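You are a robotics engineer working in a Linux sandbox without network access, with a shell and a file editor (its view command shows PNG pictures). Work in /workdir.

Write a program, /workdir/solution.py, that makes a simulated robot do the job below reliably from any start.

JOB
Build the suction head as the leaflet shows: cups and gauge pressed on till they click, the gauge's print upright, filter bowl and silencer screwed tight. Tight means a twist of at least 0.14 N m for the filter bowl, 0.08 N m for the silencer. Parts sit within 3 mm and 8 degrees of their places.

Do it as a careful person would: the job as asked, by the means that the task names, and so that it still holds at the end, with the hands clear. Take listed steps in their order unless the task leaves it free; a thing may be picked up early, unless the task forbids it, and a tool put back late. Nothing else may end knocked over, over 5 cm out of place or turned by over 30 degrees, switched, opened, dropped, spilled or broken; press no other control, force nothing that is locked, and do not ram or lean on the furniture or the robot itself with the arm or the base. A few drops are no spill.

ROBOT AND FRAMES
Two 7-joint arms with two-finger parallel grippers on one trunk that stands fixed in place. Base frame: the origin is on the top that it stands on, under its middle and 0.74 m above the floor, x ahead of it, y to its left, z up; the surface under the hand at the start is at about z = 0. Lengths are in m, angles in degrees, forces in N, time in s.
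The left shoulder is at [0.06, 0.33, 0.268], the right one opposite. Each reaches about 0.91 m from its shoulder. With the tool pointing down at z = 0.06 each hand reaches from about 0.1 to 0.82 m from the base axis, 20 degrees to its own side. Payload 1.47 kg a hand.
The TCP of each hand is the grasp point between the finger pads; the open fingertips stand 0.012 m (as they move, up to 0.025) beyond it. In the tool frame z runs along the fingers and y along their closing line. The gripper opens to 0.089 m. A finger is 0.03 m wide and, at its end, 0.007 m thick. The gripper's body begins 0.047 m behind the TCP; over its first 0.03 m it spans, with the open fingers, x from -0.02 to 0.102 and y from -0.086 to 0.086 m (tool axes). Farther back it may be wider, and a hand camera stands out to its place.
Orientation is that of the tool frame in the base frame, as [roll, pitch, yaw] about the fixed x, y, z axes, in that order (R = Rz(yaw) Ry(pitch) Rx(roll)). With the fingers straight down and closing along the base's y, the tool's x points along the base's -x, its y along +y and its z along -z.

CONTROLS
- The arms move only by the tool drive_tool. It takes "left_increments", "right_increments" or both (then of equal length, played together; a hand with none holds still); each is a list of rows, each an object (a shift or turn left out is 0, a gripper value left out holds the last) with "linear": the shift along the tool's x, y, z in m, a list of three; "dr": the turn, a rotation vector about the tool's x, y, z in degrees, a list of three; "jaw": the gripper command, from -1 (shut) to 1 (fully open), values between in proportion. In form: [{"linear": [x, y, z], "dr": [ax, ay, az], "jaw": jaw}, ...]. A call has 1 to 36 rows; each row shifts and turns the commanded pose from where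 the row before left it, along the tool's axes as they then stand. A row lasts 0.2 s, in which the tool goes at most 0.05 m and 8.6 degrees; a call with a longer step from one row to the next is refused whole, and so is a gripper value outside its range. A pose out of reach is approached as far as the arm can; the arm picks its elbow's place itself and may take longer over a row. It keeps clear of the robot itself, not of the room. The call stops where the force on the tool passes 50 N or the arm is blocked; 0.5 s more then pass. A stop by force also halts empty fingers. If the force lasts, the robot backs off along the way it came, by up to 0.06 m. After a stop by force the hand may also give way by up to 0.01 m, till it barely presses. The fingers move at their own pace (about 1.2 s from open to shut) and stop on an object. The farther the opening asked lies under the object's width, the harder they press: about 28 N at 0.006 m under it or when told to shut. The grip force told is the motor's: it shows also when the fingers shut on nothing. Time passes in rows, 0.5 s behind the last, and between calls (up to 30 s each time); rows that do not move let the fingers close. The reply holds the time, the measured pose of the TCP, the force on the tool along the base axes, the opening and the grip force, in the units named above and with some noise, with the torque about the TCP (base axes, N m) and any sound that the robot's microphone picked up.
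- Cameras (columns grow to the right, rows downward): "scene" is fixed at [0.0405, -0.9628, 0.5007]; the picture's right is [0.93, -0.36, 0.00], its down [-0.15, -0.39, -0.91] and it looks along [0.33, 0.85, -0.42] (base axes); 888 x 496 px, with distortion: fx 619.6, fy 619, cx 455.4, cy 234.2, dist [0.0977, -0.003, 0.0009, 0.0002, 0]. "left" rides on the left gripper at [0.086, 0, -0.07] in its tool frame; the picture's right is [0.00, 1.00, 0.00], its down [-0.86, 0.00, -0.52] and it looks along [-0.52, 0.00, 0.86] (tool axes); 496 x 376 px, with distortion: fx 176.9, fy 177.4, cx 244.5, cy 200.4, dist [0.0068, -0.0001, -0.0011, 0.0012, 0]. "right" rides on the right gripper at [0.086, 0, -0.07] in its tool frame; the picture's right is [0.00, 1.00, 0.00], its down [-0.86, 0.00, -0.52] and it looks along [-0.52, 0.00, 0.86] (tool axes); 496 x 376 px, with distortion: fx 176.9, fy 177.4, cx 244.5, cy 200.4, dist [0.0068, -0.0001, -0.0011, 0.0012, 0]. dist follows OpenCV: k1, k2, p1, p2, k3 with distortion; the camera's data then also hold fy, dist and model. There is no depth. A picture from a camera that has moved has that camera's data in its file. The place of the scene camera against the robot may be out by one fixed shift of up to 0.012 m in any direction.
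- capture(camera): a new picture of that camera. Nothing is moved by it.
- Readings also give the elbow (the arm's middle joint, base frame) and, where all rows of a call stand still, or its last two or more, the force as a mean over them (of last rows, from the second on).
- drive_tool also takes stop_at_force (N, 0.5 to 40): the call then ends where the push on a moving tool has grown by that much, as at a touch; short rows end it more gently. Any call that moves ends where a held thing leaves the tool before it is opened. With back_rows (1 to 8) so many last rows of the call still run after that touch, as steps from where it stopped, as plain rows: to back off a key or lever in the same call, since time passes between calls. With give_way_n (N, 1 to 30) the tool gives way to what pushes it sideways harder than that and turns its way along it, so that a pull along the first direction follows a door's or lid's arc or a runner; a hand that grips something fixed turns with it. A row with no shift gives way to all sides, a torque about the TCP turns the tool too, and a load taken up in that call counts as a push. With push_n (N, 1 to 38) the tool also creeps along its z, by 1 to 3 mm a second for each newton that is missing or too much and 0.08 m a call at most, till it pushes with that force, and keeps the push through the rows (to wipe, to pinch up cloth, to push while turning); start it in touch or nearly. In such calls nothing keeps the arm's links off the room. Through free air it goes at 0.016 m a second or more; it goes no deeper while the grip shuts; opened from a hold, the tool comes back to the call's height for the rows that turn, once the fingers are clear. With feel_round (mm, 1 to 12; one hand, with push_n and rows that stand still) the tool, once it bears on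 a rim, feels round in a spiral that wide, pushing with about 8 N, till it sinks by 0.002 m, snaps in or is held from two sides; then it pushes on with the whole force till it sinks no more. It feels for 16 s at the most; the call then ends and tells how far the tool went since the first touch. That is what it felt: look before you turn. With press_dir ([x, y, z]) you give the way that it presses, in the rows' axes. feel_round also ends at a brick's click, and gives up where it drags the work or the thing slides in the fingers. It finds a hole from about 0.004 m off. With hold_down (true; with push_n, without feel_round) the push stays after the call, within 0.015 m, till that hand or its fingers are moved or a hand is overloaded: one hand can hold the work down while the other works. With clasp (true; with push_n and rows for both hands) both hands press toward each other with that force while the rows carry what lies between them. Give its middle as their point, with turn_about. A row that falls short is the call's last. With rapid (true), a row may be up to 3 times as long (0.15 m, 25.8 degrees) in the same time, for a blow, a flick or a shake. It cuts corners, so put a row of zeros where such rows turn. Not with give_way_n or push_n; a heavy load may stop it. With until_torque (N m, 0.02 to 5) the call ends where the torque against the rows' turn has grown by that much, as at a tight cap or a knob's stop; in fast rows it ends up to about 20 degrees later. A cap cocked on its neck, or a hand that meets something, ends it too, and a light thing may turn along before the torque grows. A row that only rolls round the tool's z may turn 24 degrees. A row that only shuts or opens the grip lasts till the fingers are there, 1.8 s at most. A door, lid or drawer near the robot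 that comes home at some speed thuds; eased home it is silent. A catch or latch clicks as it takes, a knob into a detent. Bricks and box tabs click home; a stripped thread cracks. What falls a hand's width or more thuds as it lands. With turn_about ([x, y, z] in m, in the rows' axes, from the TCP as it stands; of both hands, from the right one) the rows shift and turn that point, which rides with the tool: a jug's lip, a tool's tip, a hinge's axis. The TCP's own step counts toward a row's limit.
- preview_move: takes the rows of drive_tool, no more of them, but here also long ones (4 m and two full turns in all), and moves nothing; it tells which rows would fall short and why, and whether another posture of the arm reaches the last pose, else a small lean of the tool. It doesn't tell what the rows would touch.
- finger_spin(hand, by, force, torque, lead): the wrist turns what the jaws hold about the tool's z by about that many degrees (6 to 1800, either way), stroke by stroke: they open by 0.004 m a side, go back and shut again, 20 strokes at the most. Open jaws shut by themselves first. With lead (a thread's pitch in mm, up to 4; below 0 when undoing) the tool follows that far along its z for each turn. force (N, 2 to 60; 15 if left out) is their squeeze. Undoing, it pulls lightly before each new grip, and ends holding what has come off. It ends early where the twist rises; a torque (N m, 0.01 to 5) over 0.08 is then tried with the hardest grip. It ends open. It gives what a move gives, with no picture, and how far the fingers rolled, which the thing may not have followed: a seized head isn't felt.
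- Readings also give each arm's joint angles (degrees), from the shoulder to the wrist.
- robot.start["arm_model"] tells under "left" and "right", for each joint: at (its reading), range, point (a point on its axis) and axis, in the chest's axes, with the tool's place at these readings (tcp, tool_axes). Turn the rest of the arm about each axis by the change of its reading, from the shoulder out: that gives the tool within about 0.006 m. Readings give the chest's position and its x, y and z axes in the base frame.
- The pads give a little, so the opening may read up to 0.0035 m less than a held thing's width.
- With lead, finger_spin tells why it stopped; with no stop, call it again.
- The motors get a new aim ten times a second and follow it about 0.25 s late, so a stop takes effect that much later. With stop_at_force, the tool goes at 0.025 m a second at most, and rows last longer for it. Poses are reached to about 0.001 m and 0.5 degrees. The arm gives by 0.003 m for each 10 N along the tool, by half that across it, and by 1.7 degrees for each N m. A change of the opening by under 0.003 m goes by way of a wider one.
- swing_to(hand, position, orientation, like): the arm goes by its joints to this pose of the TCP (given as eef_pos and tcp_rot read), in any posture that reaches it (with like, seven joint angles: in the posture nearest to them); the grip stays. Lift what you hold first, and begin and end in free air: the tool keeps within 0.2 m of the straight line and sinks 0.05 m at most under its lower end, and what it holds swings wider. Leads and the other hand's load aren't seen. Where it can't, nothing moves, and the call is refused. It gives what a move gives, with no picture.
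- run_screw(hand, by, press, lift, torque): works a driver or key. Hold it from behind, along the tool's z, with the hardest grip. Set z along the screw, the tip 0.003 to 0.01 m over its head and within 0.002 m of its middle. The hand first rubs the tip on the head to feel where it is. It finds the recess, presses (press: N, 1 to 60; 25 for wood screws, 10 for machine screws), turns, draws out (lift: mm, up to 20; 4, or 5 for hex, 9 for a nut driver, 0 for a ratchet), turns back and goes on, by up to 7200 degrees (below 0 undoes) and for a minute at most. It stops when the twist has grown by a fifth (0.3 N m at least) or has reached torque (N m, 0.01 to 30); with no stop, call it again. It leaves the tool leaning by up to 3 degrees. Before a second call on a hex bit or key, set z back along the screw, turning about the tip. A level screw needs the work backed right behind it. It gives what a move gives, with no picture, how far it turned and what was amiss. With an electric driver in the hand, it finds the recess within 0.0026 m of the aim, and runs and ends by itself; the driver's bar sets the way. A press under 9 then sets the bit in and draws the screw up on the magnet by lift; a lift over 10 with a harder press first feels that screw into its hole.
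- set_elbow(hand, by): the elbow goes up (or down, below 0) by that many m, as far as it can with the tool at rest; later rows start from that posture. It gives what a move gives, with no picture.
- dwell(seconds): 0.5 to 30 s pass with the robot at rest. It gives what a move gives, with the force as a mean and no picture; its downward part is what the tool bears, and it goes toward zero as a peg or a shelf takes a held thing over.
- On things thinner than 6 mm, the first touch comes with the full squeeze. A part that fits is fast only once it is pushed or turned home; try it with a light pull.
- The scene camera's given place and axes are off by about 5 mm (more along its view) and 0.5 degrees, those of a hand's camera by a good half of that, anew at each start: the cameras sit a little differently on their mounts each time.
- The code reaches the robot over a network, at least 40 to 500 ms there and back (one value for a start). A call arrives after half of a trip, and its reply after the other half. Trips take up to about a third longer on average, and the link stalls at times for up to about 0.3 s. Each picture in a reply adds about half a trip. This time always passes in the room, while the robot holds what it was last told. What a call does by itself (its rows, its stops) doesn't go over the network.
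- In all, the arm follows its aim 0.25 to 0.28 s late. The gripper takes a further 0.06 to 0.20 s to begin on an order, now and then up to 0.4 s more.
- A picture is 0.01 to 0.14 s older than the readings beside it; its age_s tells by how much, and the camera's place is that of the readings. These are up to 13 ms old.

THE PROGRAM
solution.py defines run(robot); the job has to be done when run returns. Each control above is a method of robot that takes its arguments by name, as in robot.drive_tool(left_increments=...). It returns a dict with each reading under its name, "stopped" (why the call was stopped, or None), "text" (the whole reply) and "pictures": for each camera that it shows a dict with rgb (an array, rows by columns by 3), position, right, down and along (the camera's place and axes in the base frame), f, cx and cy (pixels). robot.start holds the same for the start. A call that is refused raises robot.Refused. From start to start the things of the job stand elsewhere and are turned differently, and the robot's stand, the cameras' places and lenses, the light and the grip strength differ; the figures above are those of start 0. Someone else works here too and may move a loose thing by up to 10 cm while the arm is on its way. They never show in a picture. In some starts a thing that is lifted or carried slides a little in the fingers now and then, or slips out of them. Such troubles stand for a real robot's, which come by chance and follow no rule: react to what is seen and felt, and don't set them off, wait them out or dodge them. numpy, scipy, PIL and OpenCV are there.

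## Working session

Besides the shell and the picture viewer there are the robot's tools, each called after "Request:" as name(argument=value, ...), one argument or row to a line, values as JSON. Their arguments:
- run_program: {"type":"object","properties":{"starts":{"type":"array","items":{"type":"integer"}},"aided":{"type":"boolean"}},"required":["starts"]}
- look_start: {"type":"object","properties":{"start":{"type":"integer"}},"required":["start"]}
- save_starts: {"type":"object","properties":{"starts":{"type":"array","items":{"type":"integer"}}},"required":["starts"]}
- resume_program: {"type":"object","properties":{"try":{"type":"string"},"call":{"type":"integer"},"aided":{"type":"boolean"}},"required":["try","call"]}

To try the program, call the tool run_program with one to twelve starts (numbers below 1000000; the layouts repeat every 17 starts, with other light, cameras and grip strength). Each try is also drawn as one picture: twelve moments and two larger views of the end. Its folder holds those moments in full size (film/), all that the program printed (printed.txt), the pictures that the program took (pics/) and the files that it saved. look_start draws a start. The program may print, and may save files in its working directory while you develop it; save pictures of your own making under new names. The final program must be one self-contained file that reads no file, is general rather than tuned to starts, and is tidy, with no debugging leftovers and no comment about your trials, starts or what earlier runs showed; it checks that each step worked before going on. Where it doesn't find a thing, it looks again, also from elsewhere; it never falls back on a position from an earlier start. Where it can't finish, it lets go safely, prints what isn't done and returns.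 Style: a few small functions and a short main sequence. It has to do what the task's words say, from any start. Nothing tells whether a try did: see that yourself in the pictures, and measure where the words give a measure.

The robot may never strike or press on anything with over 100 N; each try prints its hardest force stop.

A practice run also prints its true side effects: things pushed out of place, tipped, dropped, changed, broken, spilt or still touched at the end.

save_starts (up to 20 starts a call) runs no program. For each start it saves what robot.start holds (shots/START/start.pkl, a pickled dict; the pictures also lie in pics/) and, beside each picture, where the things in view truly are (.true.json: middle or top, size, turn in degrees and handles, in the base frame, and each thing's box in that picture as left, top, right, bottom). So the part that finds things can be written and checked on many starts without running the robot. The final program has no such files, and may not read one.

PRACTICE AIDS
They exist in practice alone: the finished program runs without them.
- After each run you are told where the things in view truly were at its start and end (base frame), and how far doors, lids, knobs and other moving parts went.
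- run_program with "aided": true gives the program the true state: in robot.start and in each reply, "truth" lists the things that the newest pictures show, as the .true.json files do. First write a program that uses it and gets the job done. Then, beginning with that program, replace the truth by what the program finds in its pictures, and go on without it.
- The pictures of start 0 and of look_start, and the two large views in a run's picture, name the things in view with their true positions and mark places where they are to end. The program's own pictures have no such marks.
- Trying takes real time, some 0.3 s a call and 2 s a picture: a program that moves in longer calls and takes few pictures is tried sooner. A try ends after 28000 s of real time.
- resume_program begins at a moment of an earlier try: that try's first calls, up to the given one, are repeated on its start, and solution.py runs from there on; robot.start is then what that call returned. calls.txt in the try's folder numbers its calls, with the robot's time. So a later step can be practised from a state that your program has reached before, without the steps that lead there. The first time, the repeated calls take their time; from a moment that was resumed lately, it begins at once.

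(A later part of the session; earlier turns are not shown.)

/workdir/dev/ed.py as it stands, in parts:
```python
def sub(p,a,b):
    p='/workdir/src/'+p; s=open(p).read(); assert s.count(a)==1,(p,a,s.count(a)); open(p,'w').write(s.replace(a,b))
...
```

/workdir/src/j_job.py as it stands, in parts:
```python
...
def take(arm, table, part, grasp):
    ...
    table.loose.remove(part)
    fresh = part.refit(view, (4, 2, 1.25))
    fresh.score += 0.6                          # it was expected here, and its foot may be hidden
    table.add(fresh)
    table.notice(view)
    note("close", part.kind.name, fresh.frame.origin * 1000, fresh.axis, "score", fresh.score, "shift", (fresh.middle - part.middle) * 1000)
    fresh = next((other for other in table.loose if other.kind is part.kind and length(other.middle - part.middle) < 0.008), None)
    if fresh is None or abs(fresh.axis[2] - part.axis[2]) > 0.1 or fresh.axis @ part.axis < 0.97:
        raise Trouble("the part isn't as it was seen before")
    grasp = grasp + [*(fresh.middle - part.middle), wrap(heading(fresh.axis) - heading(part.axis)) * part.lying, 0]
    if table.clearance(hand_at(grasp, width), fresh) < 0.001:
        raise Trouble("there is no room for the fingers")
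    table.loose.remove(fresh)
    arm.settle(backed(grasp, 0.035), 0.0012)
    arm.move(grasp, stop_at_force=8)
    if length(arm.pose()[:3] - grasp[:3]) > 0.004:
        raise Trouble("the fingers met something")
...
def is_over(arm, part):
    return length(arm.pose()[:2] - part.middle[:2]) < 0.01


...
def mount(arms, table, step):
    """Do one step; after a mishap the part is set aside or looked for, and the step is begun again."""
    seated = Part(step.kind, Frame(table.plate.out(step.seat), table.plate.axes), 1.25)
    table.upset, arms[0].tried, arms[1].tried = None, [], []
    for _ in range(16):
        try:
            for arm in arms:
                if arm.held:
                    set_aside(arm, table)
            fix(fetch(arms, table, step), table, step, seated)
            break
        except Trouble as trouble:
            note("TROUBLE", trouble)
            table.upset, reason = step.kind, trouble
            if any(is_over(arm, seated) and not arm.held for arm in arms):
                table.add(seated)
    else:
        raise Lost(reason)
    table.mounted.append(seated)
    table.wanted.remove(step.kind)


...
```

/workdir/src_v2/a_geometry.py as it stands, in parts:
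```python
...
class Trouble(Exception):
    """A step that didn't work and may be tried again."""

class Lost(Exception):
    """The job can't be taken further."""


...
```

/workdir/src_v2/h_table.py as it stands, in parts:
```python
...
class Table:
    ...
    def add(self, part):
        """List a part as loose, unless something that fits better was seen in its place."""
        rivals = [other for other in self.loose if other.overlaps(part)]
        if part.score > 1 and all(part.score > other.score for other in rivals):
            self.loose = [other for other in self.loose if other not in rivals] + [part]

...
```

```bash
cd /workdir; cat src/e_arm.py src/g_parts.py; cat dev/recorder.py dev/build.sh dev/probe.py
```

```text
# ---------------------------------------------------------------- the arms

OPEN = 0.089
CARRY = 0.175                                   # height of the hand on its ways
BACK = 0.075                                    # from this far behind a grasp the camera sees the part best
BERTH = 0.22                                    # ways keep this far from the trunk and the arms' bases


class Arm:
    def __init__(self, robot, side):
        self.robot, self.side, self.reply, self.heard = robot, side, robot.start, ""
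        model = robot.start["arm_model"][side]
        self.shoulder = np.array(model["point"][0][:2])
        self.wrist_sense = np.sign(model["axis"][6][2] * -model["tool_axes"][2][2])
        self.camera_error, self.parked, self.other = np.zeros(6), False, None
        self.held = None                        # the part between the fingers, in the tool frame
        self.tried = []                         # the poses tried for the present step
        self.trail = []                         # the free poses that the hand has come through

    def read(self, name):
        return np.array(self.reply[f"{self.side}_{name}"])

    def frame(self):
        return Frame(self.read("eef_pos"), Rotation.from_euler("xyz", self.read("tcp_rot"), degrees=True).as_matrix())

    def distance(self, points):
        return length(points[..., :2] - self.shoulder)

    def bearing(self, points):
        return heading(points[..., :2] - self.shoulder)

    def twist(self, poses):
        """The yaw against the bearing from the shoulder; the wrist can turn it from about 0 to 360."""
        return poses[..., 3] - self.bearing(poses)

    def pose(self):
        tool = self.frame()
        yaw, lean = np.degrees(np.arctan2([-tool.axes[0, 1], -tool.axes[2, 0]], [tool.axes[1, 1], -tool.axes[2, 2]]))
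        wound = self.bearing(tool.origin) + 180 + self.wrist_sense * self.read("joint angles")[6]
        return np.array([*tool.origin, wound + wrap(yaw - wound), lean])

    def rows(self, poses, step=0.048, swing=8.4):
        rows, here = [], self.frame()
        for there in map(tool_frame, poses):
            shift, spin = here.into(there.origin), Rotation.from_matrix(here.axes.T @ there.axes).as_rotvec()
            count = int(max(length(shift) / step, np.degrees(length(spin)) / swing)) + 1
            rows += [{"linear": (shift / count @ turn(spin * k / count)).tolist(), "dr": np.degrees(spin / count).tolist()}
                     for k in range(count)]
            here = there
        return rows

    def drive(self, rows, **options):
        """Play the rows; returns why they were stopped, if they were."""
        for k in range(0, len(rows), 36):
            self.reply = self.robot.drive_tool(**{f"{self.side}_increments": rows[k:k + 36]}, **options)
            self.heard += str(self.reply.get("heard", ""))
            if self.held and (self.read("width") < 0.012 or "left the tool" in self.reply["text"]):
                self.held = None
                raise Trouble("the part slipped out of the fingers")
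            if self.reply["stopped"]:
                return self.reply["stopped"]

    def reaches(self, poses):
        try:
            preview = self.robot.preview_move(**{f"{self.side}_increments": self.rows(poses, 9, 999)})
        except self.robot.Refused:
            return False
        return "every row is in reach" in preview["text"]

    def move(self, *poses, **options):
        return self.drive(self.rows(poses), **options)

    def settle(self, pose, within):
        """Go to a pose nearby and correct the small error with which a move ends."""
        for _ in range(4):
            self.move(pose)
            if length(self.pose()[:2] - pose[:2]) < within:
                break

    def withdraw(self):
        if self.pose()[2] < CARRY - 0.02:
            self.move(*way_up(self.pose()))

    def back_out(self):
        """Go back a stretch of the way that the hand came."""
        self.withdraw()
        self.move(*self.trail[:-13:-1])
        self.trail, self.parked = self.trail[:-12], False

    def lower(self, depth, force):
        return self.drive([{"linear": (self.frame().axes[2] * -depth / 4).tolist()}] * 4, stop_at_force=force)

    def push(self, force, **options):
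        self.drive([{}] * 5, push_n=force, **options)

    def grip(self, opening):
        self.held = None
        self.drive([{"jaw": float(min(2 * opening / OPEN - 1, 1))}])

    def spin(self, **options):
        self.held, self.reply = None, self.robot.finger_spin(hand=self.side, **options)
        return self.reply

    def look(self):
        return View(self.robot.capture(camera=self.side)["pictures"][self.side], self.camera_error)


def backed(pose, distance):
    return np.array([*tool_frame(pose).out(-UP * distance), *pose[3:]])


def way_up(pose):
    """Back along the fingers, then up to the height of the ways."""
    x, y, z, yaw, lean = back = backed(pose, BACK)
    return back, np.array([x, y, max(z, CARRY), yaw, lean])


@lru_cache
def hand_points(opening):
    """Points on the fingers, the gripper's body, the camera and the wrist, in the tool frame."""
    tip = np.sqrt(0.055 ** 2 - (opening / 2 - 0.009) ** 2) - 0.030
    x, y, back = grid(np.linspace(-0.015, 0.015, 7), np.linspace(0, 1, 4), np.arange(0, 0.071, 0.005)).reshape(-1, 3).T
    finger = np.column_stack([x, opening / 2 + y * np.interp(back, [0, 0.025, 0.04, 0.055], [0.007, 0.012, 0.02, 0.04]), tip - back])
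    blocks = [grid(np.linspace(*x, 7), np.linspace(-y, y, 8), z).reshape(-1, 3) for x, y, z in (
        ((-0.02, 0.02), 0.06, [-0.047]), ((0.02, 0.102), 0.04, [-0.047]),
        ((-0.04, 0.11), 0.05, [-0.077, -0.1, -0.12]), ((-0.05, 0.05), 0.05, [-0.145, -0.17, -0.2, -0.25]))]
    return np.vstack([finger, finger * [1, -1, 1], *blocks])


def hand_at(pose, opening=OPEN):
    """Points on the hand in this pose, and on the forearm's end, which may hang well under the wrist."""
    forearm = backed(pose, 0.26)[:3] + ring(0.075, -0.12, np.arange(12) * np.pi / 6)
    return np.vstack([tool_frame(pose).out(hand_points(opening)), forearm[forearm[:, 2] < 0.12]])


def route(arm, table, goal):
    """Poses that lead from here to over the goal, round the front of the robot and over what is in the way."""
    start, opening = arm.pose(), round(float(arm.read("width")), 2)
    twists = arm.twist(start), arm.twist(goal)
    count = min(int(max(length(goal[:2] - start[:2]) / 0.04, np.ptp(twists) / 7, *abs(goal - start)[3:] / 7)) + 2, 28)
    way = np.linspace(start, goal, count)
    for x, y, *_ in table.robot_posts:
        berth = BERTH ** 2 - (way[:, 1] - y) ** 2
        way[:, 0] = np.maximum(way[:, 0], np.where(berth > 0, x + np.sqrt(abs(berth)), -1))
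    way[:, 3] = arm.bearing(way) + np.linspace(*twists, count)
    way = np.vstack([way, goal])
    way[:, 2] = np.maximum(way[:, 2], CARRY)
    for pose in way:
        while table.clearance(hand_at(pose, opening)) < 0.015:
            pose[2] += 0.02
            if pose[2] > 0.4:
                return None
    return list(way)


def travel(arm, table, goal, *then):
    """Go to the goal if the way there is free and in reach, and so are the poses `then`."""
    arm.withdraw()
    way = route(arm, table, goal)
    if way is None or not arm.reaches([*way, goal, *then]):
        return False
    arm.trail, arm.parked = arm.trail + way, False
    arm.move(*way, goal)
    return length(arm.pose()[:3] - goal[:3]) < 0.02


def park(arm, table):
    """Take the hand out to its own side, out of the other arm's way."""
    for attempt, bearing in enumerate(np.sign(arm.shoulder[1]) * np.array([75, 95, 55] * 3)):
        if arm.parked:
            break
        if attempt in (3, 6):
            arm.back_out()
        spot = arm.shoulder + ring(0.38, 0, np.radians(bearing))[:2]
        arm.parked = travel(arm, table, np.array([*spot, 0.3, bearing + np.clip(arm.twist(arm.pose()), 60, 300), 0]))


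# ---------------------------------------------------------------- the parts

# A paint's tint against wood: on a face that stands, and on one that looks up.
WHITE = (-0.07, -0.12, -0.25), (-0.16, -0.24, 0.5)
BLACK = (-0.02, -0.07, -1.1), (-0.14, -0.25, -0.62)
RED = (0.7, 0.0, -1.0), (0.78, -0.11, -0.5)
BLUE = (-0.5, -0.66, -1.0), (-0.63, -0.74, -0.32)
YELLOW = (0.01, 0.26, -0.4), (-0.07, 0.17, 0.33)
GLASS = (-0.16, -0.2, -0.45), (-0.23, -0.28, 0.0)
GREY = (-0.07, -0.15, -0.55), (-0.19, -0.31, 0.0)
BRASS = (0.09, 0.25, -0.63), (0.05, 0.45, -0.1)


class Kind:
    """A solid of revolution: radius and height (mm) from the foot up, and the paint between each two of them.

    It is gripped at the height `pinch`, can rest at `tilts` when it has fallen, and counts as seen if it fits by `sure`.
    """

    def __init__(self, name, pinch, tilts, sure, paints, profile):
        self.name, self.pinch, self.tilts, self.sure = name, UP * pinch * MM, tilts, sure
        self.paints, self.profile = np.array(paints), np.array(profile) * MM
        self.radius, self.height = self.profile.max(0)
        self.tube = profile[-1][0] > 0          # it may be mounted either way up


SHORT_SLEEVE = Kind("short sleeve", 19, [90], 0.38, [WHITE] * 3, [(6.4, 0), (10.8, 0), (10.8, 23.2), (6.4, 23.2)])
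LONG_SLEEVE = Kind("long sleeve", 28, [90], 0.38, [BLACK] * 3, [(6.4, 0), (10.8, 0), (10.8, 37.1), (6.4, 37.1)])
ELEMENT = Kind("filter element", 26, [90], 0.3, [YELLOW] * 3, [(6.4, 0), (11.7, 0), (11.7, 33.3), (6.4, 33.3)])
SMALL_CUP = Kind("small cup", 18, [80, 180], 0.25, [RED] * 6,
                 [(4.3, 0), (10.8, 0), (10.8, 13.5), (12.8, 17.8), (9.5, 22.5), (14.8, 29.7), (0, 29.7)])
LARGE_CUP = Kind("large cup", 18, [71, 180], 0.25, [BLUE] * 6,
                 [(4.3, 0), (10.8, 0), (10.8, 13.5), (16.3, 17.6), (10.7, 22.5), (18.9, 29.7), (0, 29.7)])
BOWL = Kind("filter bowl", 44, [90, 180], 0.28, [BLACK, BLACK, GLASS, GLASS],
            [(17.5, 0), (22.2, 0), (22, 13), (20.3, 52), (0, 52)])
SILENCER = Kind("silencer", 36, [90, 180], 0.3, [BRASS, BRASS, GREY, GREY],
                [(5.3, 0), (11, 0), (11, 9), (11, 44.5), (0, 44.5)])
GAUGE = Kind("gauge", 22, [55, 90, 180], 0.28, [BRASS, BRASS, BLACK, BLACK, WHITE],
             [(5.4, 0), (10, 0), (10, 14.2), (19.6, 14.2), (18.2, 30.2), (0, 30.2)])


def likeness(tint, paint):
    hue = length((tint - paint)[..., :2]) / (0.06 + 0.15 * length(paint[..., :2]) + 0.08 * ramp(paint[..., 2], -0.5, -1))
    brightness = (np.maximum(tint[..., 2], -1.1) - paint[..., 2]) / 0.38
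    return np.exp(-0.5 * (hue ** 2 + brightness ** 2))


def paint_match(view, kind, frame):
    """How well the picture shows this kind's paints where a part in this frame would be, from 0 to 1."""
    eye, angles, total = frame.into(view.eye), np.arange(48) * np.pi / 24, np.zeros(2)
    for low, high, (shaded, lit) in zip(kind.profile, kind.profile[1:], kind.paints):
        r, z = (low + (high - low) * np.resize([0.3, 0.5, 0.7], 48)[:, None]).T
        points, normals = ring(r, z, angles), ring(high[1] - low[1], low[0] - high[0], angles)
        area = r * np.maximum((normals * unit(eye - points)).sum(1), 0) * ~hidden(kind.profile, points, eye)
        paint = shaded + (lit - shaded) * np.maximum(unit(normals) @ frame.axes[2], 0)[:, None]
        total += likeness(sample(view.tint, view.project(frame.out(points))), paint) @ area, area.sum()
    return total[0] / total[1]


def blobs(view, paints, height, core, halo, hole=0.0):
    """Places at this height where the picture shows these paints within the radius `core`, but not beyond `halo`."""
    step = 0.002
    spots = grid(*[np.arange(-0.3, 0.3, step)] * 2, [0])[:, :, 0] + [*view.eye[:2], height]
    like = np.max([likeness(view.tint, paint) for paint in np.unique(paints, axis=0)], 0).astype(np.float32)
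    radius = length(grid(*[np.arange(-21, 22) * step] * 2))
    template = share((radius >= hole) & (radius < core)) - share(abs(radius - halo - 0.005) < 0.003)
    score = cv2.filter2D(sample(like, view.project(spots)), -1, template)
    return spots[(score > 0.15) & (score == cv2.dilate(score, np.ones((9, 9))))]


def well_seen(view, point):
    column, row = view.project(point)
    return 20 < column < view.rgb.shape[1] - 20 and 15 < row < FINGER_ROW - 8 and unit(view.eye - point)[2] > 0.5


class Part:
    """A part and its frame: the origin is the middle of its foot, and z runs along its axis. A score over 1 means seen."""

    def __init__(self, kind, frame, score=0.0):
        self.kind, self.frame, self.score = kind, frame, score
        self.middle, self.axis = frame.out(UP * kind.height / 2), frame.axes[:, 2]
        self.lying = abs(self.axis[2]) < 0.9
        self.bottom, self.top = self.span(UP)

    def span(self, direction):
        """From where to where the part reaches along a direction."""
        (radii, heights), along = self.kind.profile.T, self.axis @ direction
        ends = self.frame.origin @ direction + heights * along + np.outer([-1, 1], radii) * np.sqrt(abs(1 - along ** 2))
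        return ends.min(), ends.max()

    def refit(self, view, reaches=(3, 1.5)):
        """This part, shifted (and if it lies, turned) on what it rests on to where the picture shows it."""
        def place(values):
            moved = Frame(self.middle + [*values[:2], 0], about_z(values[2] * self.lying))
            return moved.carry(Frame(self.frame.origin - self.middle, self.frame.axes))

        values, found = fit_outline([view], lambda eye: outline(self.kind.profile, eye), place, np.zeros(3), reaches, [0.005, 0.005, 17])
        frame = place(values)
        score = found * paint_match(view, self.kind, frame) / self.kind.sure
        if self.kind is GAUGE and self.axis[2] > 0.9 and score > 1:
            frame = frame.carry(on_table(0, 0, dial_yaw(view, frame)))
        return Part(self.kind, frame, score)

    def overlaps(self, other):
        return length(self.middle - other.middle) < 0.75 * (self.kind.radius + other.kind.radius)

    def is_gone(self, view):
        top = self.frame.out(ring(0.75 * self.kind.radius, self.kind.height - MM, np.arange(12) * np.pi / 6))
        return well_seen(view, self.middle) and woodiness(sample(view.tint, view.project(top))).mean() > 0.6


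def resting(kind, eye, spot, level, yaw, tilt):
    """A part that rests at this level and whose middle the eye sees in the direction of the spot."""
    part = Part(kind, Frame(np.zeros(3), about_z(yaw) @ about_y(tilt)))
    middle = eye + (spot - eye) * (level + part.middle[2] - part.bottom - eye[2]) / (spot - eye)[2]
    return Part(kind, Frame(middle - part.middle, part.frame.axes))


def dial_yaw(view, frame):
    """By how much the gauge's print (ticks, needle, hub and word) is turned against this frame."""
    def arc(radii, degrees):
        return ring(np.array(radii)[:, None], 0, np.radians(degrees)).reshape(-1, 3)

    ticks, word = np.arange(-35, 216, 25), np.linspace([-7, -9.3, 0], [7, -9.3, 0], 9)
    inked = np.vstack([arc([14.7, 16], ticks), arc(range(3, 15), [-35]), arc([0] * 3, [0]), word])
    blank = arc([14.7, 16], ticks + 12.5)
    ink = cv2.morphologyEx(np.log(view.rgb[..., 1] + 8), cv2.MORPH_BLACKHAT, np.ones((5, 5)))
    trials = grid(*[np.arange(-4, 5) * 0.6] * 2, np.arange(360)).reshape(-1, 3)
    turns = Rotation.from_rotvec(np.outer(np.radians(trials[:, 2]), -UP)).as_matrix()

    def darkness(marks):
        return sample(ink, view.project(frame.out((marks @ turns + trials[:, None] * [1, 1, 0]) * MM + UP * GAUGE.height))).sum(1)

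    return wrap(trials[np.argmax(darkness(inked) - darkness(blank)), 2])




_run, _rec, _notes = run, None, []


def note(*items):
    def text(x):
        if isinstance(x, (np.ndarray, np.floating, float)):
            x = np.asarray(x, float)
            return str(np.round(x, 2 if abs(x).max() > 1 and x.size != 5 else 3).tolist())
        return str(x)
    _notes.append(f"{len(_rec.calls) if _rec else 0} {_rec.clock if _rec else 0:.0f}s " + " ".join(map(text, items)))


class _Recorder:
    def __init__(self, robot):
        self._robot, self.start, self.Refused, self.calls, self.clock = robot, robot.start, robot.Refused, [], 0

    def __getattr__(self, name):
        def call(**kw):
            try:
                reply = getattr(self._robot, name)(**kw)
            except self.Refused as e:
                self.calls.append((name, kw, {"refused": str(e)}))
                note("REFUSED", name, str(e)[:150])
                raise
            self.calls.append((name, kw, reply))
            self.clock = reply.get("clock", self.clock)
            if name == "drive_tool" and (reply["stopped"] and len(kw) == 1 or "out of reach" in reply["text"]):
                note("STOPPED", reply["stopped"], "out of reach" in reply["text"])
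            if reply.get("heard") not in (None, "snap"):
                note("HEARD", reply["heard"])
            return reply
        return call


def run(robot):
    import pickle
    global _rec
    _rec = _Recorder(robot)
    try:
        _run(_rec)
    finally:
        pickle.dump((robot.start, _rec.calls), open("log.pkl", "wb"))
        open("notes.txt", "w").write("\n".join(_notes) + "\n")
cd /workdir && cat src/[a-z]_*.py dev/recorder.py > solution.py && python -c "import solution" && wc -l solution.py


# dev only: a twist test of the screwed parts, and mishaps on purpose
import random
_screw, _bring = screw_tight, bring
_rng = random.Random()
_dropped = {}


def screw_tight(arm, step, seated):
    _screw(arm, step, seated)
    arm.grip(0)
    out = []
    for _ in range(5):
        arm.drive([{"dr": [0, 0, 0.5]}] * 2 + [{}] * 3)
        out.append(float(arm.read("ft_torque")[2]))
    note("TWIST", step.kind.name, out, arm.read("grip_force"))


def bring(arm, table, step):
    if not _dropped:
        _rng.seed(int(abs(arm.robot.start["left_eef_pos"][0]) * 1e4) + 1)
        _dropped.update({kind: 1 for kind in _rng.sample([SHORT_SLEEVE, LONG_SLEEVE, SMALL_CUP, LARGE_CUP, ELEMENT, BOWL, SILENCER, GAUGE], 4)})
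    if _dropped.get(step.kind) and homes(arm, table, step, arm.held):
        _dropped[step.kind] = 0
        arm.withdraw()
        here = arm.pose()
        goal = np.array([*(here[:2] + _rng.uniform(0, 0.4) * (table.plate.out(step.seat)[:2] - here[:2])), CARRY, here[3], 0])
        travel(arm, table, goal)
        width = float(arm.read("width"))
        held, arm.held = arm.held, None
        rows = [{"linear": [_rng.uniform(-0.01, 0.01), _rng.uniform(-0.01, 0.01), 0], "dr": [0, _rng.uniform(-3, 3), 0], "jaw": 2 * (width + 0.006) / OPEN - 1}] * 4
        arm.drive(rows)
        arm.grip(0)
        note("DROPPED", step.kind.name)
        raise Trouble("the part slipped out of the fingers")
    _bring(arm, table, step)
```

```bash
cd /workdir/dev && cat ed.py brief.py && python - <<'E'
from ed import *
sub('a_geometry.py','''class Lost(Exception):''','''class Gone(Trouble):
    """A part isn't where it was thought to be."""


class Lost(Exception):''')
sub('j_job.py','''raise Trouble("the part isn't as it was seen before")''','''raise Gone("the part isn't as it was seen before")''')
sub('j_job.py','''            if any(is_over(arm, seated) and not arm.held for arm in arms):
                table.add(seated)
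''','''            if not isinstance(trouble, Gone) and any(is_over(arm, seated) and not arm.held for arm in arms):
                table.add(seated)               # the part may have stayed on its stud
''')
E
sh /workdir/dev/build.sh; ls /workdir; df -h /workdir | tail -1
```

```text
def sub(p,a,b):
    p='/workdir/src/'+p; s=open(p).read(); assert s.count(a)==1,(p,a,s.count(a)); open(p,'w').write(s.replace(a,b))
def between(p,a,b,new):
    p='/workdir/src/'+p; s=open(p).read(); i=s.index(a); j=s.index(b,i) if b else len(s); open(p,'w').write(s[:i]+new+s[j:])
import sys,re,glob
ab={"the part can't be mounted as it is held":'regrasp','the part slipped out of the fingers':'SLIP',"the fingers didn't get the part":'MISS',"the part isn't as it was seen before":'CHANGED',"no hand can get at the part":'NOHAND','the fingers met something':'MET',"there is no room for the fingers":'NOROOM'}
for f in sorted(glob.glob(f'/workdir/runs/{sys.argv[1]}*/notes.txt')):
    out=[];n=0;step=''
    for l in open(f):
        k,t,rest=l.strip().split(' ',2)
        if rest.startswith('search'): n+=1; continue
        if n>1: out.append(f'search*{n}')
        n=0; item=None
        if rest.startswith('STEP'): step=f'\n  {k} {rest[5:].split(" [")[0]}:'; continue
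        if rest.startswith('TROUBLE'): item=ab.get(rest[8:],rest[8:])+'@'+k
        elif rest.startswith('aside'): item='aside'+re.search(r'tilt (\d+)',rest).group(1)+'/%.0f'%float(rest.split()[-1])
        elif rest.startswith('plan') and not ', 1.0] ' in rest: item='lie%.0f'%(__import__('math').degrees(__import__('math').acos(float(re.findall(r'\[.*?\]',rest)[1].split(',')[2][:-1]))))
        elif rest.startswith('STOPPED'): item=('REACH' if rest.endswith('True') else 'LEFT' if 'left the tool' in rest else 'FORCE' if 'limit' in rest else rest[:80])+'@'+k
        elif rest.startswith(('TWIST','REFUSED')) or rest.startswith('HEARD') and 'thud' not in rest: item=rest[:90]
        elif rest.startswith('dial') and abs(float(rest[5:]))>=2: item=rest
        elif rest.startswith('spun') and ('rose' not in rest and float(rest.split()[1])>1100 or 'rose' in rest and not 850<float(rest.split()[1])<1150): item=rest[:40]
        if item: out+=[step]*bool(step)+[item]; step=''
    print(f.split('/')[3],' '.join(out+[f'search*{n}']*(n>1)))
1182 solution.py
dev
pics
runs
shots
solution.py
src
src_v1
src_v2
start0
view
/dev/vda        252G  4.7G   77G   6% /
```

Request:
run_program(
  starts=[1017,1018,1019,1020,1021,1022,1023,1024,1025],
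  aided=false,
)

```text
start 1017: the program ran to its end; ended at 773 s after 428 calls; force stops 0; side effects: none; picture: runs/015_start1017/film.png
truly, at the start (base frame, m): long spacer sleeve middle [0.196, 0.345, 0.019], turned 116.0 degrees; long spacer sleeve middle [0.346, 0.256, 0.019], turned 45.0 degrees; short spacer sleeve middle [0.327, 0.352, 0.012], turned -115.0 degrees; short spacer sleeve middle [0.472, 0.087, 0.012], turned 38.0 degrees; long spacer sleeve middle [0.372, 0.33, 0.019], turned -11.0 degrees; long spacer sleeve middle [0.499, 0.269, 0.019], turned -66.0 degrees; filter element middle [0.286, 0.26, 0.017], turned 33.0 degrees; large suction cup middle [0.256, 0.095, 0.015], turned -18.0 degrees; large suction cup middle [0.178, -0.035, 0.015], turned -1.0 degrees; large suction cup middle [0.231, -0.35, 0.015], turned -146.0 degrees; large suction cup middle [0.48, -0.126, 0.015], turned 33.0 degrees; small suction cup middle [0.205, -0.124, 0.015], turned 53.0 degrees; small suction cup middle [0.388, -0.246, 0.015], turned -118.0 degrees; filter bowl middle [0.43, 0.206, 0.026], turned -1.0 degrees; silencer middle [0.21, -0.27, 0.023], turned -120.0 degrees; vacuum gauge middle [0.449, -0.193, 0.015], turned 67.0 degrees
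truly, at the end (base frame, m): long spacer sleeve middle [0.335, 0.152, 0.053], turned 88.0 degrees; long spacer sleeve middle [0.405, 0.152, 0.053], turned 17.0 degrees; short spacer sleeve middle [0.335, 0.086, 0.046], turned -147.0 degrees; short spacer sleeve middle [0.405, 0.086, 0.046], turned 59.0 degrees; long spacer sleeve middle [0.405, 0.019, 0.053], turned -13.0 degrees; long spacer sleeve middle [0.335, 0.018, 0.053], turned -153.0 degrees; filter element middle [0.398, -0.052, 0.061], turned -41.0 degrees; large suction cup middle [0.405, 0.152, 0.087], turned 5.0 degrees; large suction cup middle [0.335, 0.152, 0.087], turned 9.0 degrees; large suction cup middle [0.335, 0.018, 0.087], turned -133.0 degrees; large suction cup middle [0.405, 0.018, 0.087], turned 53.0 degrees; small suction cup middle [0.405, 0.085, 0.073], turned 132.0 degrees; small suction cup middle [0.335, 0.085, 0.073], turned -130.0 degrees; filter bowl middle [0.398, -0.052, 0.061], turned -150.0 degrees; silencer middle [0.338, -0.098, 0.057], turned -132.0 degrees; vacuum gauge middle [0.335, -0.04, 0.049], turned -89.0 degrees
The suction head is built.

start 1018: the program ran to its end; ended at 793 s after 391 calls; force stops 0; side effects: none; picture: runs/015_start1018/film.png
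truly, at the start (base frame, m): long spacer sleeve middle [0.332, 0.438, 0.019], turned 38.0 degrees; long spacer sleeve middle [0.43, 0.235, 0.019], turned 120.0 degrees; short spacer sleeve middle [0.43, 0.331, 0.012], turned -109.0 degrees; short spacer sleeve middle [0.246, 0.353, 0.012], turned -62.0 degrees; long spacer sleeve middle [0.3, 0.079, 0.019], turned 97.0 degrees; long spacer sleeve middle [0.192, 0.308, 0.019], turned 176.0 degrees; filter element middle [0.315, 0.276, 0.017], turned -66.0 degrees; large suction cup middle [0.492, -0.108, 0.015], turned -128.0 degrees; large suction cup middle [0.259, -0.048, 0.015], turned 160.0 degrees; large suction cup middle [0.417, -0.274, 0.015], turned -20.0 degrees; large suction cup middle [0.171, -0.105, 0.015], turned -135.0 degrees; small suction cup middle [0.344, -0.199, 0.015], turned -20.0 degrees; small suction cup middle [0.265, -0.413, 0.015], turned 156.0 degrees; filter bowl middle [0.499, 0.329, 0.026], turned 38.0 degrees; silencer middle [0.53, -0.367, 0.023], turned 164.0 degrees; vacuum gauge middle [0.621, -0.299, 0.015], turned 38.0 degrees
truly, at the end (base frame, m): long spacer sleeve middle [0.335, 0.153, 0.053], turned 22.0 degrees; long spacer sleeve middle [0.334, 0.018, 0.053], turned 57.0 degrees; short spacer sleeve middle [0.335, 0.085, 0.046], turned -119.0 degrees; short spacer sleeve middle [0.405, 0.086, 0.046], turned -63.0 degrees; long spacer sleeve middle [0.405, 0.018, 0.053], turned 80.0 degrees; long spacer sleeve middle [0.405, 0.152, 0.053], turned 150.0 degrees; filter element middle [0.397, -0.052, 0.061], turned -48.0 degrees; large suction cup middle [0.335, 0.018, 0.087], turned -89.0 degrees; large suction cup middle [0.335, 0.152, 0.087], turned -165.0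 degrees; large suction cup middle [0.405, 0.018, 0.087], turned 61.0 degrees; large suction cup middle [0.405, 0.152, 0.087], turned 169.0 degrees; small suction cup middle [0.405, 0.085, 0.073], turned 51.0 degrees; small suction cup middle [0.335, 0.085, 0.073], turned -50.0 degrees; filter bowl middle [0.398, -0.052, 0.061], turned -145.0 degrees; silencer middle [0.338, -0.098, 0.057], turned -163.0 degrees; vacuum gauge middle [0.335, -0.04, 0.049], turned -90.0 degrees
The suction head is built.

start 1019: the program ran to its end; ended at 746 s after 374 calls; force stops 0; side effects: none; picture: runs/015_start1019/film.png
truly, at the start (base frame, m): long spacer sleeve middle [0.503, 0.323, 0.019], turned -76.0 degrees; long spacer sleeve middle [0.212, 0.432, 0.019], turned 70.0 degrees; short spacer sleeve middle [0.492, 0.421, 0.012], turned -55.0 degrees; short spacer sleeve middle [0.334, 0.385, 0.012], turned -155.0 degrees; long spacer sleeve middle [0.206, 0.389, 0.019], turned 69.0 degrees; long spacer sleeve middle [0.438, 0.314, 0.019], turned 111.0 degrees; filter element middle [0.392, 0.206, 0.017], turned -52.0 degrees; large suction cup middle [0.266, -0.042, 0.015], turned -26.0 degrees; large suction cup middle [0.256, -0.161, 0.015], turned -18.0 degrees; large suction cup middle [0.589, -0.327, 0.015], turned 86.0 degrees; large suction cup middle [0.242, -0.284, 0.015], turned 45.0 degrees; small suction cup middle [0.517, -0.087, 0.015], turned 87.0 degrees; small suction cup middle [0.271, -0.359, 0.015], turned 6.0 degrees; filter bowl middle [0.588, 0.337, 0.026], turned -103.0 degrees; silencer middle [0.518, 0.126, 0.023], turned 8.0 degrees; vacuum gauge middle [0.145, -0.004, 0.015], turned 52.0 degrees
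truly, at the end (base frame, m): long spacer sleeve middle [0.335, 0.019, 0.053], turned -65.0 degrees; long spacer sleeve middle [0.405, 0.153, 0.053], turned -43.0 degrees; short spacer sleeve middle [0.335, 0.085, 0.046], turned -168.0 degrees; short spacer sleeve middle [0.405, 0.085, 0.046], turned -156.0 degrees; long spacer sleeve middle [0.335, 0.152, 0.053], turned -18.0 degrees; long spacer sleeve middle [0.405, 0.018, 0.053], turned 72.0 degrees; filter element middle [0.397, -0.052, 0.061], turned -46.0 degrees; large suction cup middle [0.405, 0.018, 0.087], turned -50.0 degrees; large suction cup middle [0.335, 0.152, 0.087], turned 46.0 degrees; large suction cup middle [0.335, 0.018, 0.087], turned -178.0 degrees; large suction cup middle [0.405, 0.152, 0.087], turned 10.0 degrees; small suction cup middle [0.405, 0.085, 0.073], turned 127.0 degrees; small suction cup middle [0.335, 0.085, 0.073], turned 145.0 degrees; filter bowl middle [0.398, -0.052, 0.061], turned 71.0 degrees; silencer middle [0.338, -0.098, 0.057], turned 23.0 degrees; vacuum gauge middle [0.335, -0.04, 0.049], turned -89.0 degrees
The suction head is built.

start 1020: the program ran to its end; ended at 809 s after 370 calls; force stops 0; side effects: none; picture: runs/015_start1020/film.png
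truly, at the start (base frame, m): long spacer sleeve middle [0.234, 0.383, 0.019], turned 68.0 degrees; long spacer sleeve middle [0.466, 0.215, 0.019], turned -138.0 degrees; short spacer sleeve middle [0.184, 0.297, 0.012], turned 101.0 degrees; short spacer sleeve middle [0.235, 0.101, 0.012], turned 17.0 degrees; long spacer sleeve middle [0.358, 0.281, 0.019], turned -35.0 degrees; long spacer sleeve middle [0.299, -0.002, 0.019], turned 129.0 degrees; filter element middle [0.483, 0.276, 0.017], turned 138.0 degrees; large suction cup middle [0.287, -0.316, 0.015], turned -86.0 degrees; large suction cup middle [0.496, -0.157, 0.015], turned -52.0 degrees; large suction cup middle [0.274, -0.071, 0.015], turned -24.0 degrees; large suction cup middle [0.249, -0.232, 0.015], turned -40.0 degrees; small suction cup middle [0.345, -0.322, 0.015], turned 99.0 degrees; small suction cup middle [0.35, -0.439, 0.015], turned 74.0 degrees; filter bowl middle [0.5, -0.065, 0.026], turned -110.0 degrees; silencer middle [0.318, -0.513, 0.023], turned -50.0 degrees; vacuum gauge middle [0.434, -0.238, 0.015], turned -1.0 degrees
truly, at the end (base frame, m): long spacer sleeve middle [0.335, -0.081, 0.053], turned -60.0 degrees; long spacer sleeve middle [0.405, -0.082, 0.053], turned 145.0 degrees; short spacer sleeve middle [0.335, -0.015, 0.046], turned 86.0 degrees; short spacer sleeve middle [0.405, -0.014, 0.046], turned -3.0 degrees; long spacer sleeve middle [0.335, 0.052, 0.053], turned -80.0 degrees; long spacer sleeve middle [0.405, 0.052, 0.053], turned 138.0 degrees; filter element middle [0.398, -0.152, 0.061], turned 124.0 degrees; large suction cup middle [0.335, 0.052, 0.087], turned -20.0 degrees; large suction cup middle [0.335, -0.082, 0.087], turned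 -62.0 degrees; large suction cup middle [0.405, -0.082, 0.087], turned -54.0 degrees; large suction cup middle [0.405, 0.052, 0.087], turned 25.0 degrees; small suction cup middle [0.405, -0.015, 0.073], turned -175.0 degrees; small suction cup middle [0.335, -0.015, 0.073], turned -156.0 degrees; filter bowl middle [0.398, -0.152, 0.061], turned 16.0 degrees; silencer middle [0.338, -0.198, 0.057], turned -34.0 degrees; vacuum gauge middle [0.335, -0.14, 0.049], turned -90.0 degrees
The suction head is built.

start 1021: the program ran to its end; ended at 765 s after 374 calls; force stops 0; side effects: none; picture: runs/015_start1021/film.png
truly, at the start (base frame, m): long spacer sleeve middle [0.321, 0.472, 0.019], turned -87.0 degrees; long spacer sleeve middle [0.522, 0.005, 0.019], turned 177.0 degrees; short spacer sleeve middle [0.165, 0.425, 0.012], turned 158.0 degrees; short spacer sleeve middle [0.197, -0.022, 0.012], turned 4.0 degrees; long spacer sleeve middle [0.406, 0.426, 0.019], turned 159.0 degrees; long spacer sleeve middle [0.223, 0.142, 0.019], turned 132.0 degrees; filter element middle [0.487, 0.083, 0.017], turned 135.0 degrees; large suction cup middle [0.518, -0.256, 0.015], turned -118.0 degrees; large suction cup middle [0.204, -0.091, 0.015], turned 89.0 degrees; large suction cup middle [0.477, -0.131, 0.015], turned 93.0 degrees; large suction cup middle [0.197, -0.44, 0.015], turned -178.0 degrees; small suction cup middle [0.406, -0.275, 0.015], turned 136.0 degrees; small suction cup middle [0.454, -0.4, 0.015], turned -19.0 degrees; filter bowl middle [0.331, 0.226, 0.026], turned -179.0 degrees; silencer middle [0.455, 0.007, 0.023], turned 14.0 degrees; vacuum gauge middle [0.383, -0.436, 0.015], turned -160.0 degrees
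truly, at the end (base frame, m): long spacer sleeve middle [0.334, 0.152, 0.053], turned -104.0 degrees; long spacer sleeve middle [0.335, 0.018, 0.053], turned 123.0 degrees; short spacer sleeve middle [0.335, 0.085, 0.046], turned 136.0 degrees; short spacer sleeve middle [0.405, 0.086, 0.046], turned -1.0 degrees; long spacer sleeve middle [0.406, 0.018, 0.053], turned 160.0 degrees; long spacer sleeve middle [0.405, 0.152, 0.053], turned 153.0 degrees; filter element middle [0.398, -0.052, 0.061], turned 129.0 degrees; large suction cup middle [0.335, 0.018, 0.087], turned -105.0 degrees; large suction cup middle [0.335, 0.152, 0.087], turned 121.0 degrees; large suction cup middle [0.405, 0.018, 0.087], turned 99.0 degrees; large suction cup middle [0.405, 0.152, 0.087], turned -130.0 degrees; small suction cup middle [0.405, 0.085, 0.073], turned -123.0 degrees; small suction cup middle [0.335, 0.085, 0.073], turned 112.0 degrees; filter bowl middle [0.398, -0.052, 0.061], turned -6.0 degrees; silencer middle [0.338, -0.098, 0.057], turned 31.0 degrees; vacuum gauge middle [0.335, -0.04, 0.049], turned -89.0 degrees
The suction head is built.

start 1022: the program ran to its end; ended at 649 s after 548 calls; force stops 0; side effects: none; picture: runs/015_start1022/film.png
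truly, at the start (base frame, m): long spacer sleeve middle [0.391, -0.081, 0.019], turned -94.0 degrees; long spacer sleeve middle [0.483, -0.022, 0.019], turned 153.0 degrees; short spacer sleeve middle [0.276, -0.046, 0.012], turned 51.0 degrees; short spacer sleeve middle [0.158, -0.018, 0.012], turned 9.0 degrees; long spacer sleeve middle [0.348, 0.045, 0.019], turned -10.0 degrees; long spacer sleeve middle [0.417, -0.01, 0.019], turned -43.0 degrees; filter element middle [0.104, 0.033, 0.017], turned 24.0 degrees; large suction cup middle [0.154, -0.521, 0.015], turned 134.0 degrees; large suction cup middle [0.481, -0.638, 0.015], turned -153.0 degrees; large suction cup middle [0.228, -0.568, 0.015], turned 40.0 degrees; large suction cup middle [0.507, -0.395, 0.015], turned -29.0 degrees; small suction cup middle [0.28, -0.319, 0.015], turned -96.0 degrees; small suction cup middle [0.443, -0.754, 0.015], turned 112.0 degrees; filter bowl middle [0.457, -0.259, 0.026], turned 160.0 degrees; silencer middle [0.407, -0.448, 0.023], turned -116.0 degrees; vacuum gauge middle [0.209, -0.28, 0.015], turned 153.0 degrees
truly, at the end (base frame, m): 
Stopped: no hand can get at the part. Not mounted: small cup, large cup, large cup, large cup, large cup, filter element, filter bowl, silencer, gauge

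start 1023: the program ran to its end; ended at 713 s after 344 calls; force stops 0; side effects: none; picture: runs/015_start1023/film.png
truly, at the start (base frame, m): long spacer sleeve middle [0.278, 0.234, 0.019], turned -121.0 degrees; long spacer sleeve middle [0.326, 0.31, 0.019], turned 167.0 degrees; short spacer sleeve middle [0.179, 0.29, 0.012], turned -6.0 degrees; short spacer sleeve middle [0.22, 0.052, 0.012], turned -111.0 degrees; long spacer sleeve middle [0.507, 0.069, 0.019], turned 32.0 degrees; long spacer sleeve middle [0.41, 0.27, 0.019], turned 35.0 degrees; filter element middle [0.25, 0.378, 0.017], turned 177.0 degrees; large suction cup middle [0.199, -0.167, 0.015], turned -169.0 degrees; large suction cup middle [0.273, -0.171, 0.015], turned 79.0 degrees; large suction cup middle [0.221, -0.036, 0.015], turned -170.0 degrees; large suction cup middle [0.346, -0.273, 0.015], turned -126.0 degrees; small suction cup middle [0.43, -0.169, 0.015], turned 134.0 degrees; small suction cup middle [0.232, -0.261, 0.015], turned -150.0 degrees; filter bowl middle [0.261, 0.12, 0.026], turned 38.0 degrees; silencer middle [0.459, 0.01, 0.023], turned 28.0 degrees; vacuum gauge middle [0.473, -0.271, 0.015], turned 100.0 degrees
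truly, at the end (base frame, m): long spacer sleeve middle [0.335, 0.152, 0.053], turned -124.0 degrees; long spacer sleeve middle [0.405, 0.018, 0.053], turned 162.0 degrees; short spacer sleeve middle [0.335, 0.085, 0.046], turned -13.0 degrees; short spacer sleeve middle [0.405, 0.085, 0.046], turned -130.0 degrees; long spacer sleeve middle [0.406, 0.152, 0.053], turned 61.0 degrees; long spacer sleeve middle [0.335, 0.018, 0.053], turned 41.0 degrees; filter element middle [0.398, -0.052, 0.061], turned -170.0 degrees; large suction cup middle [0.335, 0.152, 0.087], turned -83.0 degrees; large suction cup middle [0.405, 0.018, 0.087], turned 74.0 degrees; large suction cup middle [0.405, 0.152, 0.087], turned -176.0 degrees; large suction cup middle [0.335, 0.018, 0.087], turned -64.0 degrees; small suction cup middle [0.335, 0.085, 0.073], turned 146.0 degrees; small suction cup middle [0.405, 0.085, 0.073], turned -52.0 degrees; filter bowl middle [0.398, -0.052, 0.061], turned -129.0 degrees; silencer middle [0.338, -0.098, 0.057], turned 3.0 degrees; vacuum gauge middle [0.335, -0.04, 0.049], turned -90.0 degrees
The suction head is built.

start 1024: the program ran to its end; ended at 947 s after 423 calls; force stops 0; side effects: none; picture: runs/015_start1024/film.png
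truly, at the start (base frame, m): long spacer sleeve middle [0.07, 0.207, 0.019], turned 159.0 degrees; long spacer sleeve middle [0.183, 0.065, 0.019], turned 179.0 degrees; short spacer sleeve middle [0.163, 0.186, 0.012], turned -50.0 degrees; short spacer sleeve middle [0.058, 0.123, 0.012], turned -109.0 degrees; long spacer sleeve middle [0.288, 0.269, 0.019], turned 97.0 degrees; long spacer sleeve middle [0.427, 0.057, 0.019], turned -120.0 degrees; filter element middle [0.282, -0.188, 0.017], turned -128.0 degrees; large suction cup middle [0.732, -0.246, 0.015], turned 52.0 degrees; large suction cup middle [0.431, -0.337, 0.015], turned -112.0 degrees; large suction cup middle [0.45, -0.435, 0.015], turned 179.0 degrees; large suction cup middle [0.652, -0.408, 0.015], turned -17.0 degrees; small suction cup middle [0.5, -0.277, 0.015], turned 49.0 degrees; small suction cup middle [0.648, -0.163, 0.015], turned -32.0 degrees; filter bowl middle [0.214, 0.123, 0.026], turned 72.0 degrees; silencer middle [0.445, -0.025, 0.023], turned 26.0 degrees; vacuum gauge middle [0.558, -0.137, 0.015], turned -27.0 degrees
truly, at the end (base frame, m): long spacer sleeve middle [0.415, -0.054, 0.053], turned 163.0 degrees; long spacer sleeve middle [0.271, -0.009, 0.053], turned 160.0 degrees; short spacer sleeve middle [0.368, -0.008, 0.046], turned -90.0 degrees; short spacer sleeve middle [0.319, -0.057, 0.046], turned -27.0 degrees; long spacer sleeve middle [0.32, 0.04, 0.053], turned 34.0 degrees; long spacer sleeve middle [0.366, -0.104, 0.053], turned -108.0 degrees; filter element middle [0.459, -0.109, 0.061], turned -125.0 degrees; large suction cup middle [0.415, -0.054, 0.087], turned 98.0 degrees; large suction cup middle [0.32, 0.04, 0.087], turned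 10.0 degrees; large suction cup middle [0.271, -0.009, 0.087], turned -109.0 degrees; large suction cup middle [0.366, -0.104, 0.087], turned 72.0 degrees; small suction cup middle [0.368, -0.007, 0.073], turned 43.0 degrees; small suction cup middle [0.318, -0.057, 0.073], turned 14.0 degrees; filter bowl middle [0.46, -0.109, 0.061], turned -101.0 degrees; silencer middle [0.45, -0.184, 0.057], turned 32.0 degrees; vacuum gauge middle [0.407, -0.145, 0.049], turned -45.0 degrees
The suction head is built.

start 1025: the program ran to its end; ended at 722 s after 388 calls; force stops 0; side effects: none; picture: runs/015_start1025/film.png
truly, at the start (base frame, m): long spacer sleeve middle [0.43, 0.177, 0.019], turned 69.0 degrees; long spacer sleeve middle [0.349, 0.344, 0.019], turned -37.0 degrees; short spacer sleeve middle [0.275, 0.278, 0.012], turned -148.0 degrees; short spacer sleeve middle [0.153, 0.092, 0.012], turned 50.0 degrees; long spacer sleeve middle [0.219, 0.269, 0.019], turned -88.0 degrees; long spacer sleeve middle [0.358, 0.221, 0.019], turned -26.0 degrees; filter element middle [0.122, 0.214, 0.017], turned -5.0 degrees; large suction cup middle [0.072, 0.114, 0.015], turned -31.0 degrees; large suction cup middle [0.103, -0.144, 0.015], turned 82.0 degrees; large suction cup middle [0.385, 0.09, 0.015], turned 104.0 degrees; large suction cup middle [0.269, -0.285, 0.015], turned 99.0 degrees; small suction cup middle [0.242, -0.128, 0.015], turned -27.0 degrees; small suction cup middle [0.396, -0.021, 0.015], turned -93.0 degrees; silencer middle [0.152, -0.192, 0.023], turned 73.0 degrees; vacuum gauge middle [0.443, -0.236, 0.015], turned -89.0 degrees; leaflet middle [0.564, 0.066, 0.133], turned -91.0 degrees
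truly, at the end (base frame, m): long spacer sleeve middle [0.305, 0.068, 0.053], turned 89.0 degrees; long spacer sleeve middle [0.235, 0.068, 0.053], turned -98.0 degrees; short spacer sleeve middle [0.235, 0.135, 0.046], turned -164.0 degrees; short spacer sleeve middle [0.304, 0.135, 0.046], turned 34.0 degrees; long spacer sleeve middle [0.305, 0.202, 0.053], turned -85.0 degrees; filter element middle [0.298, -0.002, 0.061], turned 35.0 degrees; large suction cup middle [0.305, 0.202, 0.087], turned 58.0 degrees; large suction cup middle [0.305, 0.068, 0.087], turned 105.0 degrees; large suction cup middle [0.235, 0.202, 0.087], turned 74.0 degrees; large suction cup middle [0.235, 0.068, 0.087], turned 175.0 degrees; small suction cup middle [0.235, 0.135, 0.073], turned 10.0 degrees; small suction cup middle [0.305, 0.135, 0.073], turned -55.0 degrees; filter bowl middle [0.298, -0.002, 0.061], turned -52.0 degrees; silencer middle [0.238, -0.048, 0.057], turned 77.0 degrees; vacuum gauge middle [0.235, 0.01, 0.049], turned -90.0 degrees; round die middle [0.045, -0.875, 0.017], turned -81.0 degrees
The suction head is built.
```

```bash
cd /workdir; python dev/brief.py 015; ls runs/015_start1022; grep -v search runs/015_start1022/notes.txt | tail -40 | cut -c1-200
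```

```text
015_start1017 
  97 long sleeve: regrasp@104 aside0/-0 
  272 large cup: REACH@281 MET@281 REACH@295 MET@295 REACH@303 MET@303 
  370 silencer: regrasp@378 aside0/-0
015_start1018 
  63 short sleeve: MISS@73 
  107 long sleeve: regrasp@114 aside0/-0 
  293 filter element: MET@299 
  341 silencer: spun 1152.0 the twist at the wrist rose 
015_start1019 
  98 long sleeve: regrasp@106 aside0/0
015_start1020 
  76 short sleeve: regrasp@83 aside0/-0 
  125 long sleeve: MISS@134
015_start1021 
  60 short sleeve: LEFT@71 SLIP@71 
  88 short sleeve: regrasp@97 aside0/-0
015_start1022 
  127 long sleeve: LEFT@138 SLIP@138 lie90 regrasp@147 aside0/5 
  205 small cup: NOHAND@221 search*3 NOHAND@244 search*3 NOHAND@267 search*3 NOHAND@290 search*3 NOHAND@313 search*3 NOHAND@336 search*3 NOHAND@359 CHANGED@363 search*3 NOHAND@386 CHANGED@390 search*4 NOHAND@416 search*4 NOHAND@442 search*4 NOHAND@468 search*4 NOHAND@494 search*4 NOHAND@520 search*4 NOHAND@546
015_start1023 
  74 short sleeve: regrasp@81 aside0/-0 
  321 gauge: dial -3.0
015_start1024 
  98 long sleeve: regrasp@108 aside0/0 
  130 long sleeve: MISS@139 
  209 small cup: REACH@210 REACH@211 REACH@220 REACH@221 
  233 large cup: REACH@234 regrasp@265 aside0/-0
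015_start1025 
  265 filter element: regrasp@274 aside0/-1 
  296 filter bowl: regrasp@303 aside0/-0 
  330 silencer: regrasp@341 aside0/0
calls.txt
film
film.png
log.pkl
notes.txt
pics
printed.txt
solution.py
267 397s TROUBLE no hand can get at the part
274 407s plan right [443.27, -753.27, 14.85] [0.0, 0.0, 1.0] 0.0 of [np.float64(inf), np.float64(0.0)]
290 417s plan left [443.27, -753.27, 14.85] [0.0, 0.0, 1.0] inf of [np.float64(inf), np.float64(0.0)]
290 417s TROUBLE no hand can get at the part
297 427s plan right [443.09, -753.64, 14.85] [0.0, 0.0, 1.0] 0.0 of [np.float64(inf), np.float64(0.0)]
313 437s plan left [443.09, -753.64, 14.85] [0.0, 0.0, 1.0] inf of [np.float64(inf), np.float64(0.0)]
313 437s TROUBLE no hand can get at the part
320 447s plan right [443.2, -753.36, 14.85] [0.0, 0.0, 1.0] 0.0 of [np.float64(inf), np.float64(0.0)]
336 457s plan left [443.2, -753.36, 14.85] [0.0, 0.0, 1.0] inf of [np.float64(inf), np.float64(0.0)]
336 457s TROUBLE no hand can get at the part
343 467s plan right [442.78, -753.37, 14.85] [0.0, 0.0, 1.0] 0.0 of [np.float64(inf), np.float64(0.0)]
359 477s plan left [442.78, -753.37, 14.85] [0.0, 0.0, 1.0] inf of [np.float64(inf), np.float64(0.0)]
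359 477s TROUBLE no hand can get at the part
359 477s plan right [335.23, -214.82, 72.85] [0.0, -0.0, 1.0] 8.4 of [np.float64(8.5), np.float64(8.4)]
363 482s close small cup [334.57, -215.09, 58.0] [0.0, 0.0, 1.0] score 0.6 shift [-0.667, -0.268, 0.0]
363 482s TROUBLE the part isn't as it was seen before
370 491s plan right [443.01, -753.8, 14.85] [0.0, 0.0, 1.0] 0.0 of [np.float64(inf), np.float64(0.0)]
386 501s plan left [443.01, -753.8, 14.85] [0.0, 0.0, 1.0] inf of [np.float64(inf), np.float64(0.0)]
386 501s TROUBLE no hand can get at the part
386 501s plan right [335.23, -214.82, 72.85] [0.0, -0.0, 1.0] 8.8 of [np.float64(8.5), np.float64(8.8)]
390 507s close small cup [335.69, -215.79, 58.0] [0.0, 0.0, 1.0] score 0.6 shift [0.46, -0.965, 0.0]
390 507s TROUBLE the part isn't as it was seen before
400 520s plan right [443.29, -753.79, 14.85] [0.0, 0.0, 1.0] 0.0 of [np.float64(inf), np.float64(0.0)]
416 530s plan left [443.29, -753.79, 14.85] [0.0, 0.0, 1.0] inf of [np.float64(inf), np.float64(0.0)]
416 530s TROUBLE no hand can get at the part
426 542s plan right [443.47, -753.72, 14.85] [0.0, 0.0, 1.0] 0.0 of [np.float64(inf), np.float64(0.0)]
442 553s plan left [443.47, -753.72, 14.85] [0.0, 0.0, 1.0] inf of [np.float64(inf), np.float64(0.0)]
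442 553s TROUBLE no hand can get at the part
452 565s plan right [443.09, -753.92, 14.85] [0.0, 0.0, 1.0] 0.0 of [np.float64(inf), np.float64(0.0)]
468 575s plan left [443.09, -753.92, 14.85] [0.0, 0.0, 1.0] inf of [np.float64(inf), np.float64(0.0)]
468 575s TROUBLE no hand can get at the part
478 588s plan right [443.38, -753.91, 14.85] [0.0, 0.0, 1.0] 0.0 of [np.float64(inf), np.float64(0.0)]
494 598s plan left [443.38, -753.91, 14.85] [0.0, 0.0, 1.0] inf of [np.float64(inf), np.float64(0.0)]
494 598s TROUBLE no hand can get at the part
504 610s plan right [443.24, -753.92, 14.85] [0.0, 0.0, 1.0] 0.0 of [np.float64(inf), np.float64(0.0)]
520 620s plan left [443.24, -753.92, 14.85] [0.0, 0.0, 1.0] inf of [np.float64(inf), np.float64(0.0)]
520 620s TROUBLE no hand can get at the part
530 632s plan right [443.07, -754.04, 14.85] [0.0, 0.0, 1.0] 0.0 of [np.float64(inf), np.float64(0.0)]
546 642s plan left [443.07, -754.04, 14.85] [0.0, 0.0, 1.0] inf of [np.float64(inf), np.float64(0.0)]
546 642s TROUBLE no hand can get at the part
```

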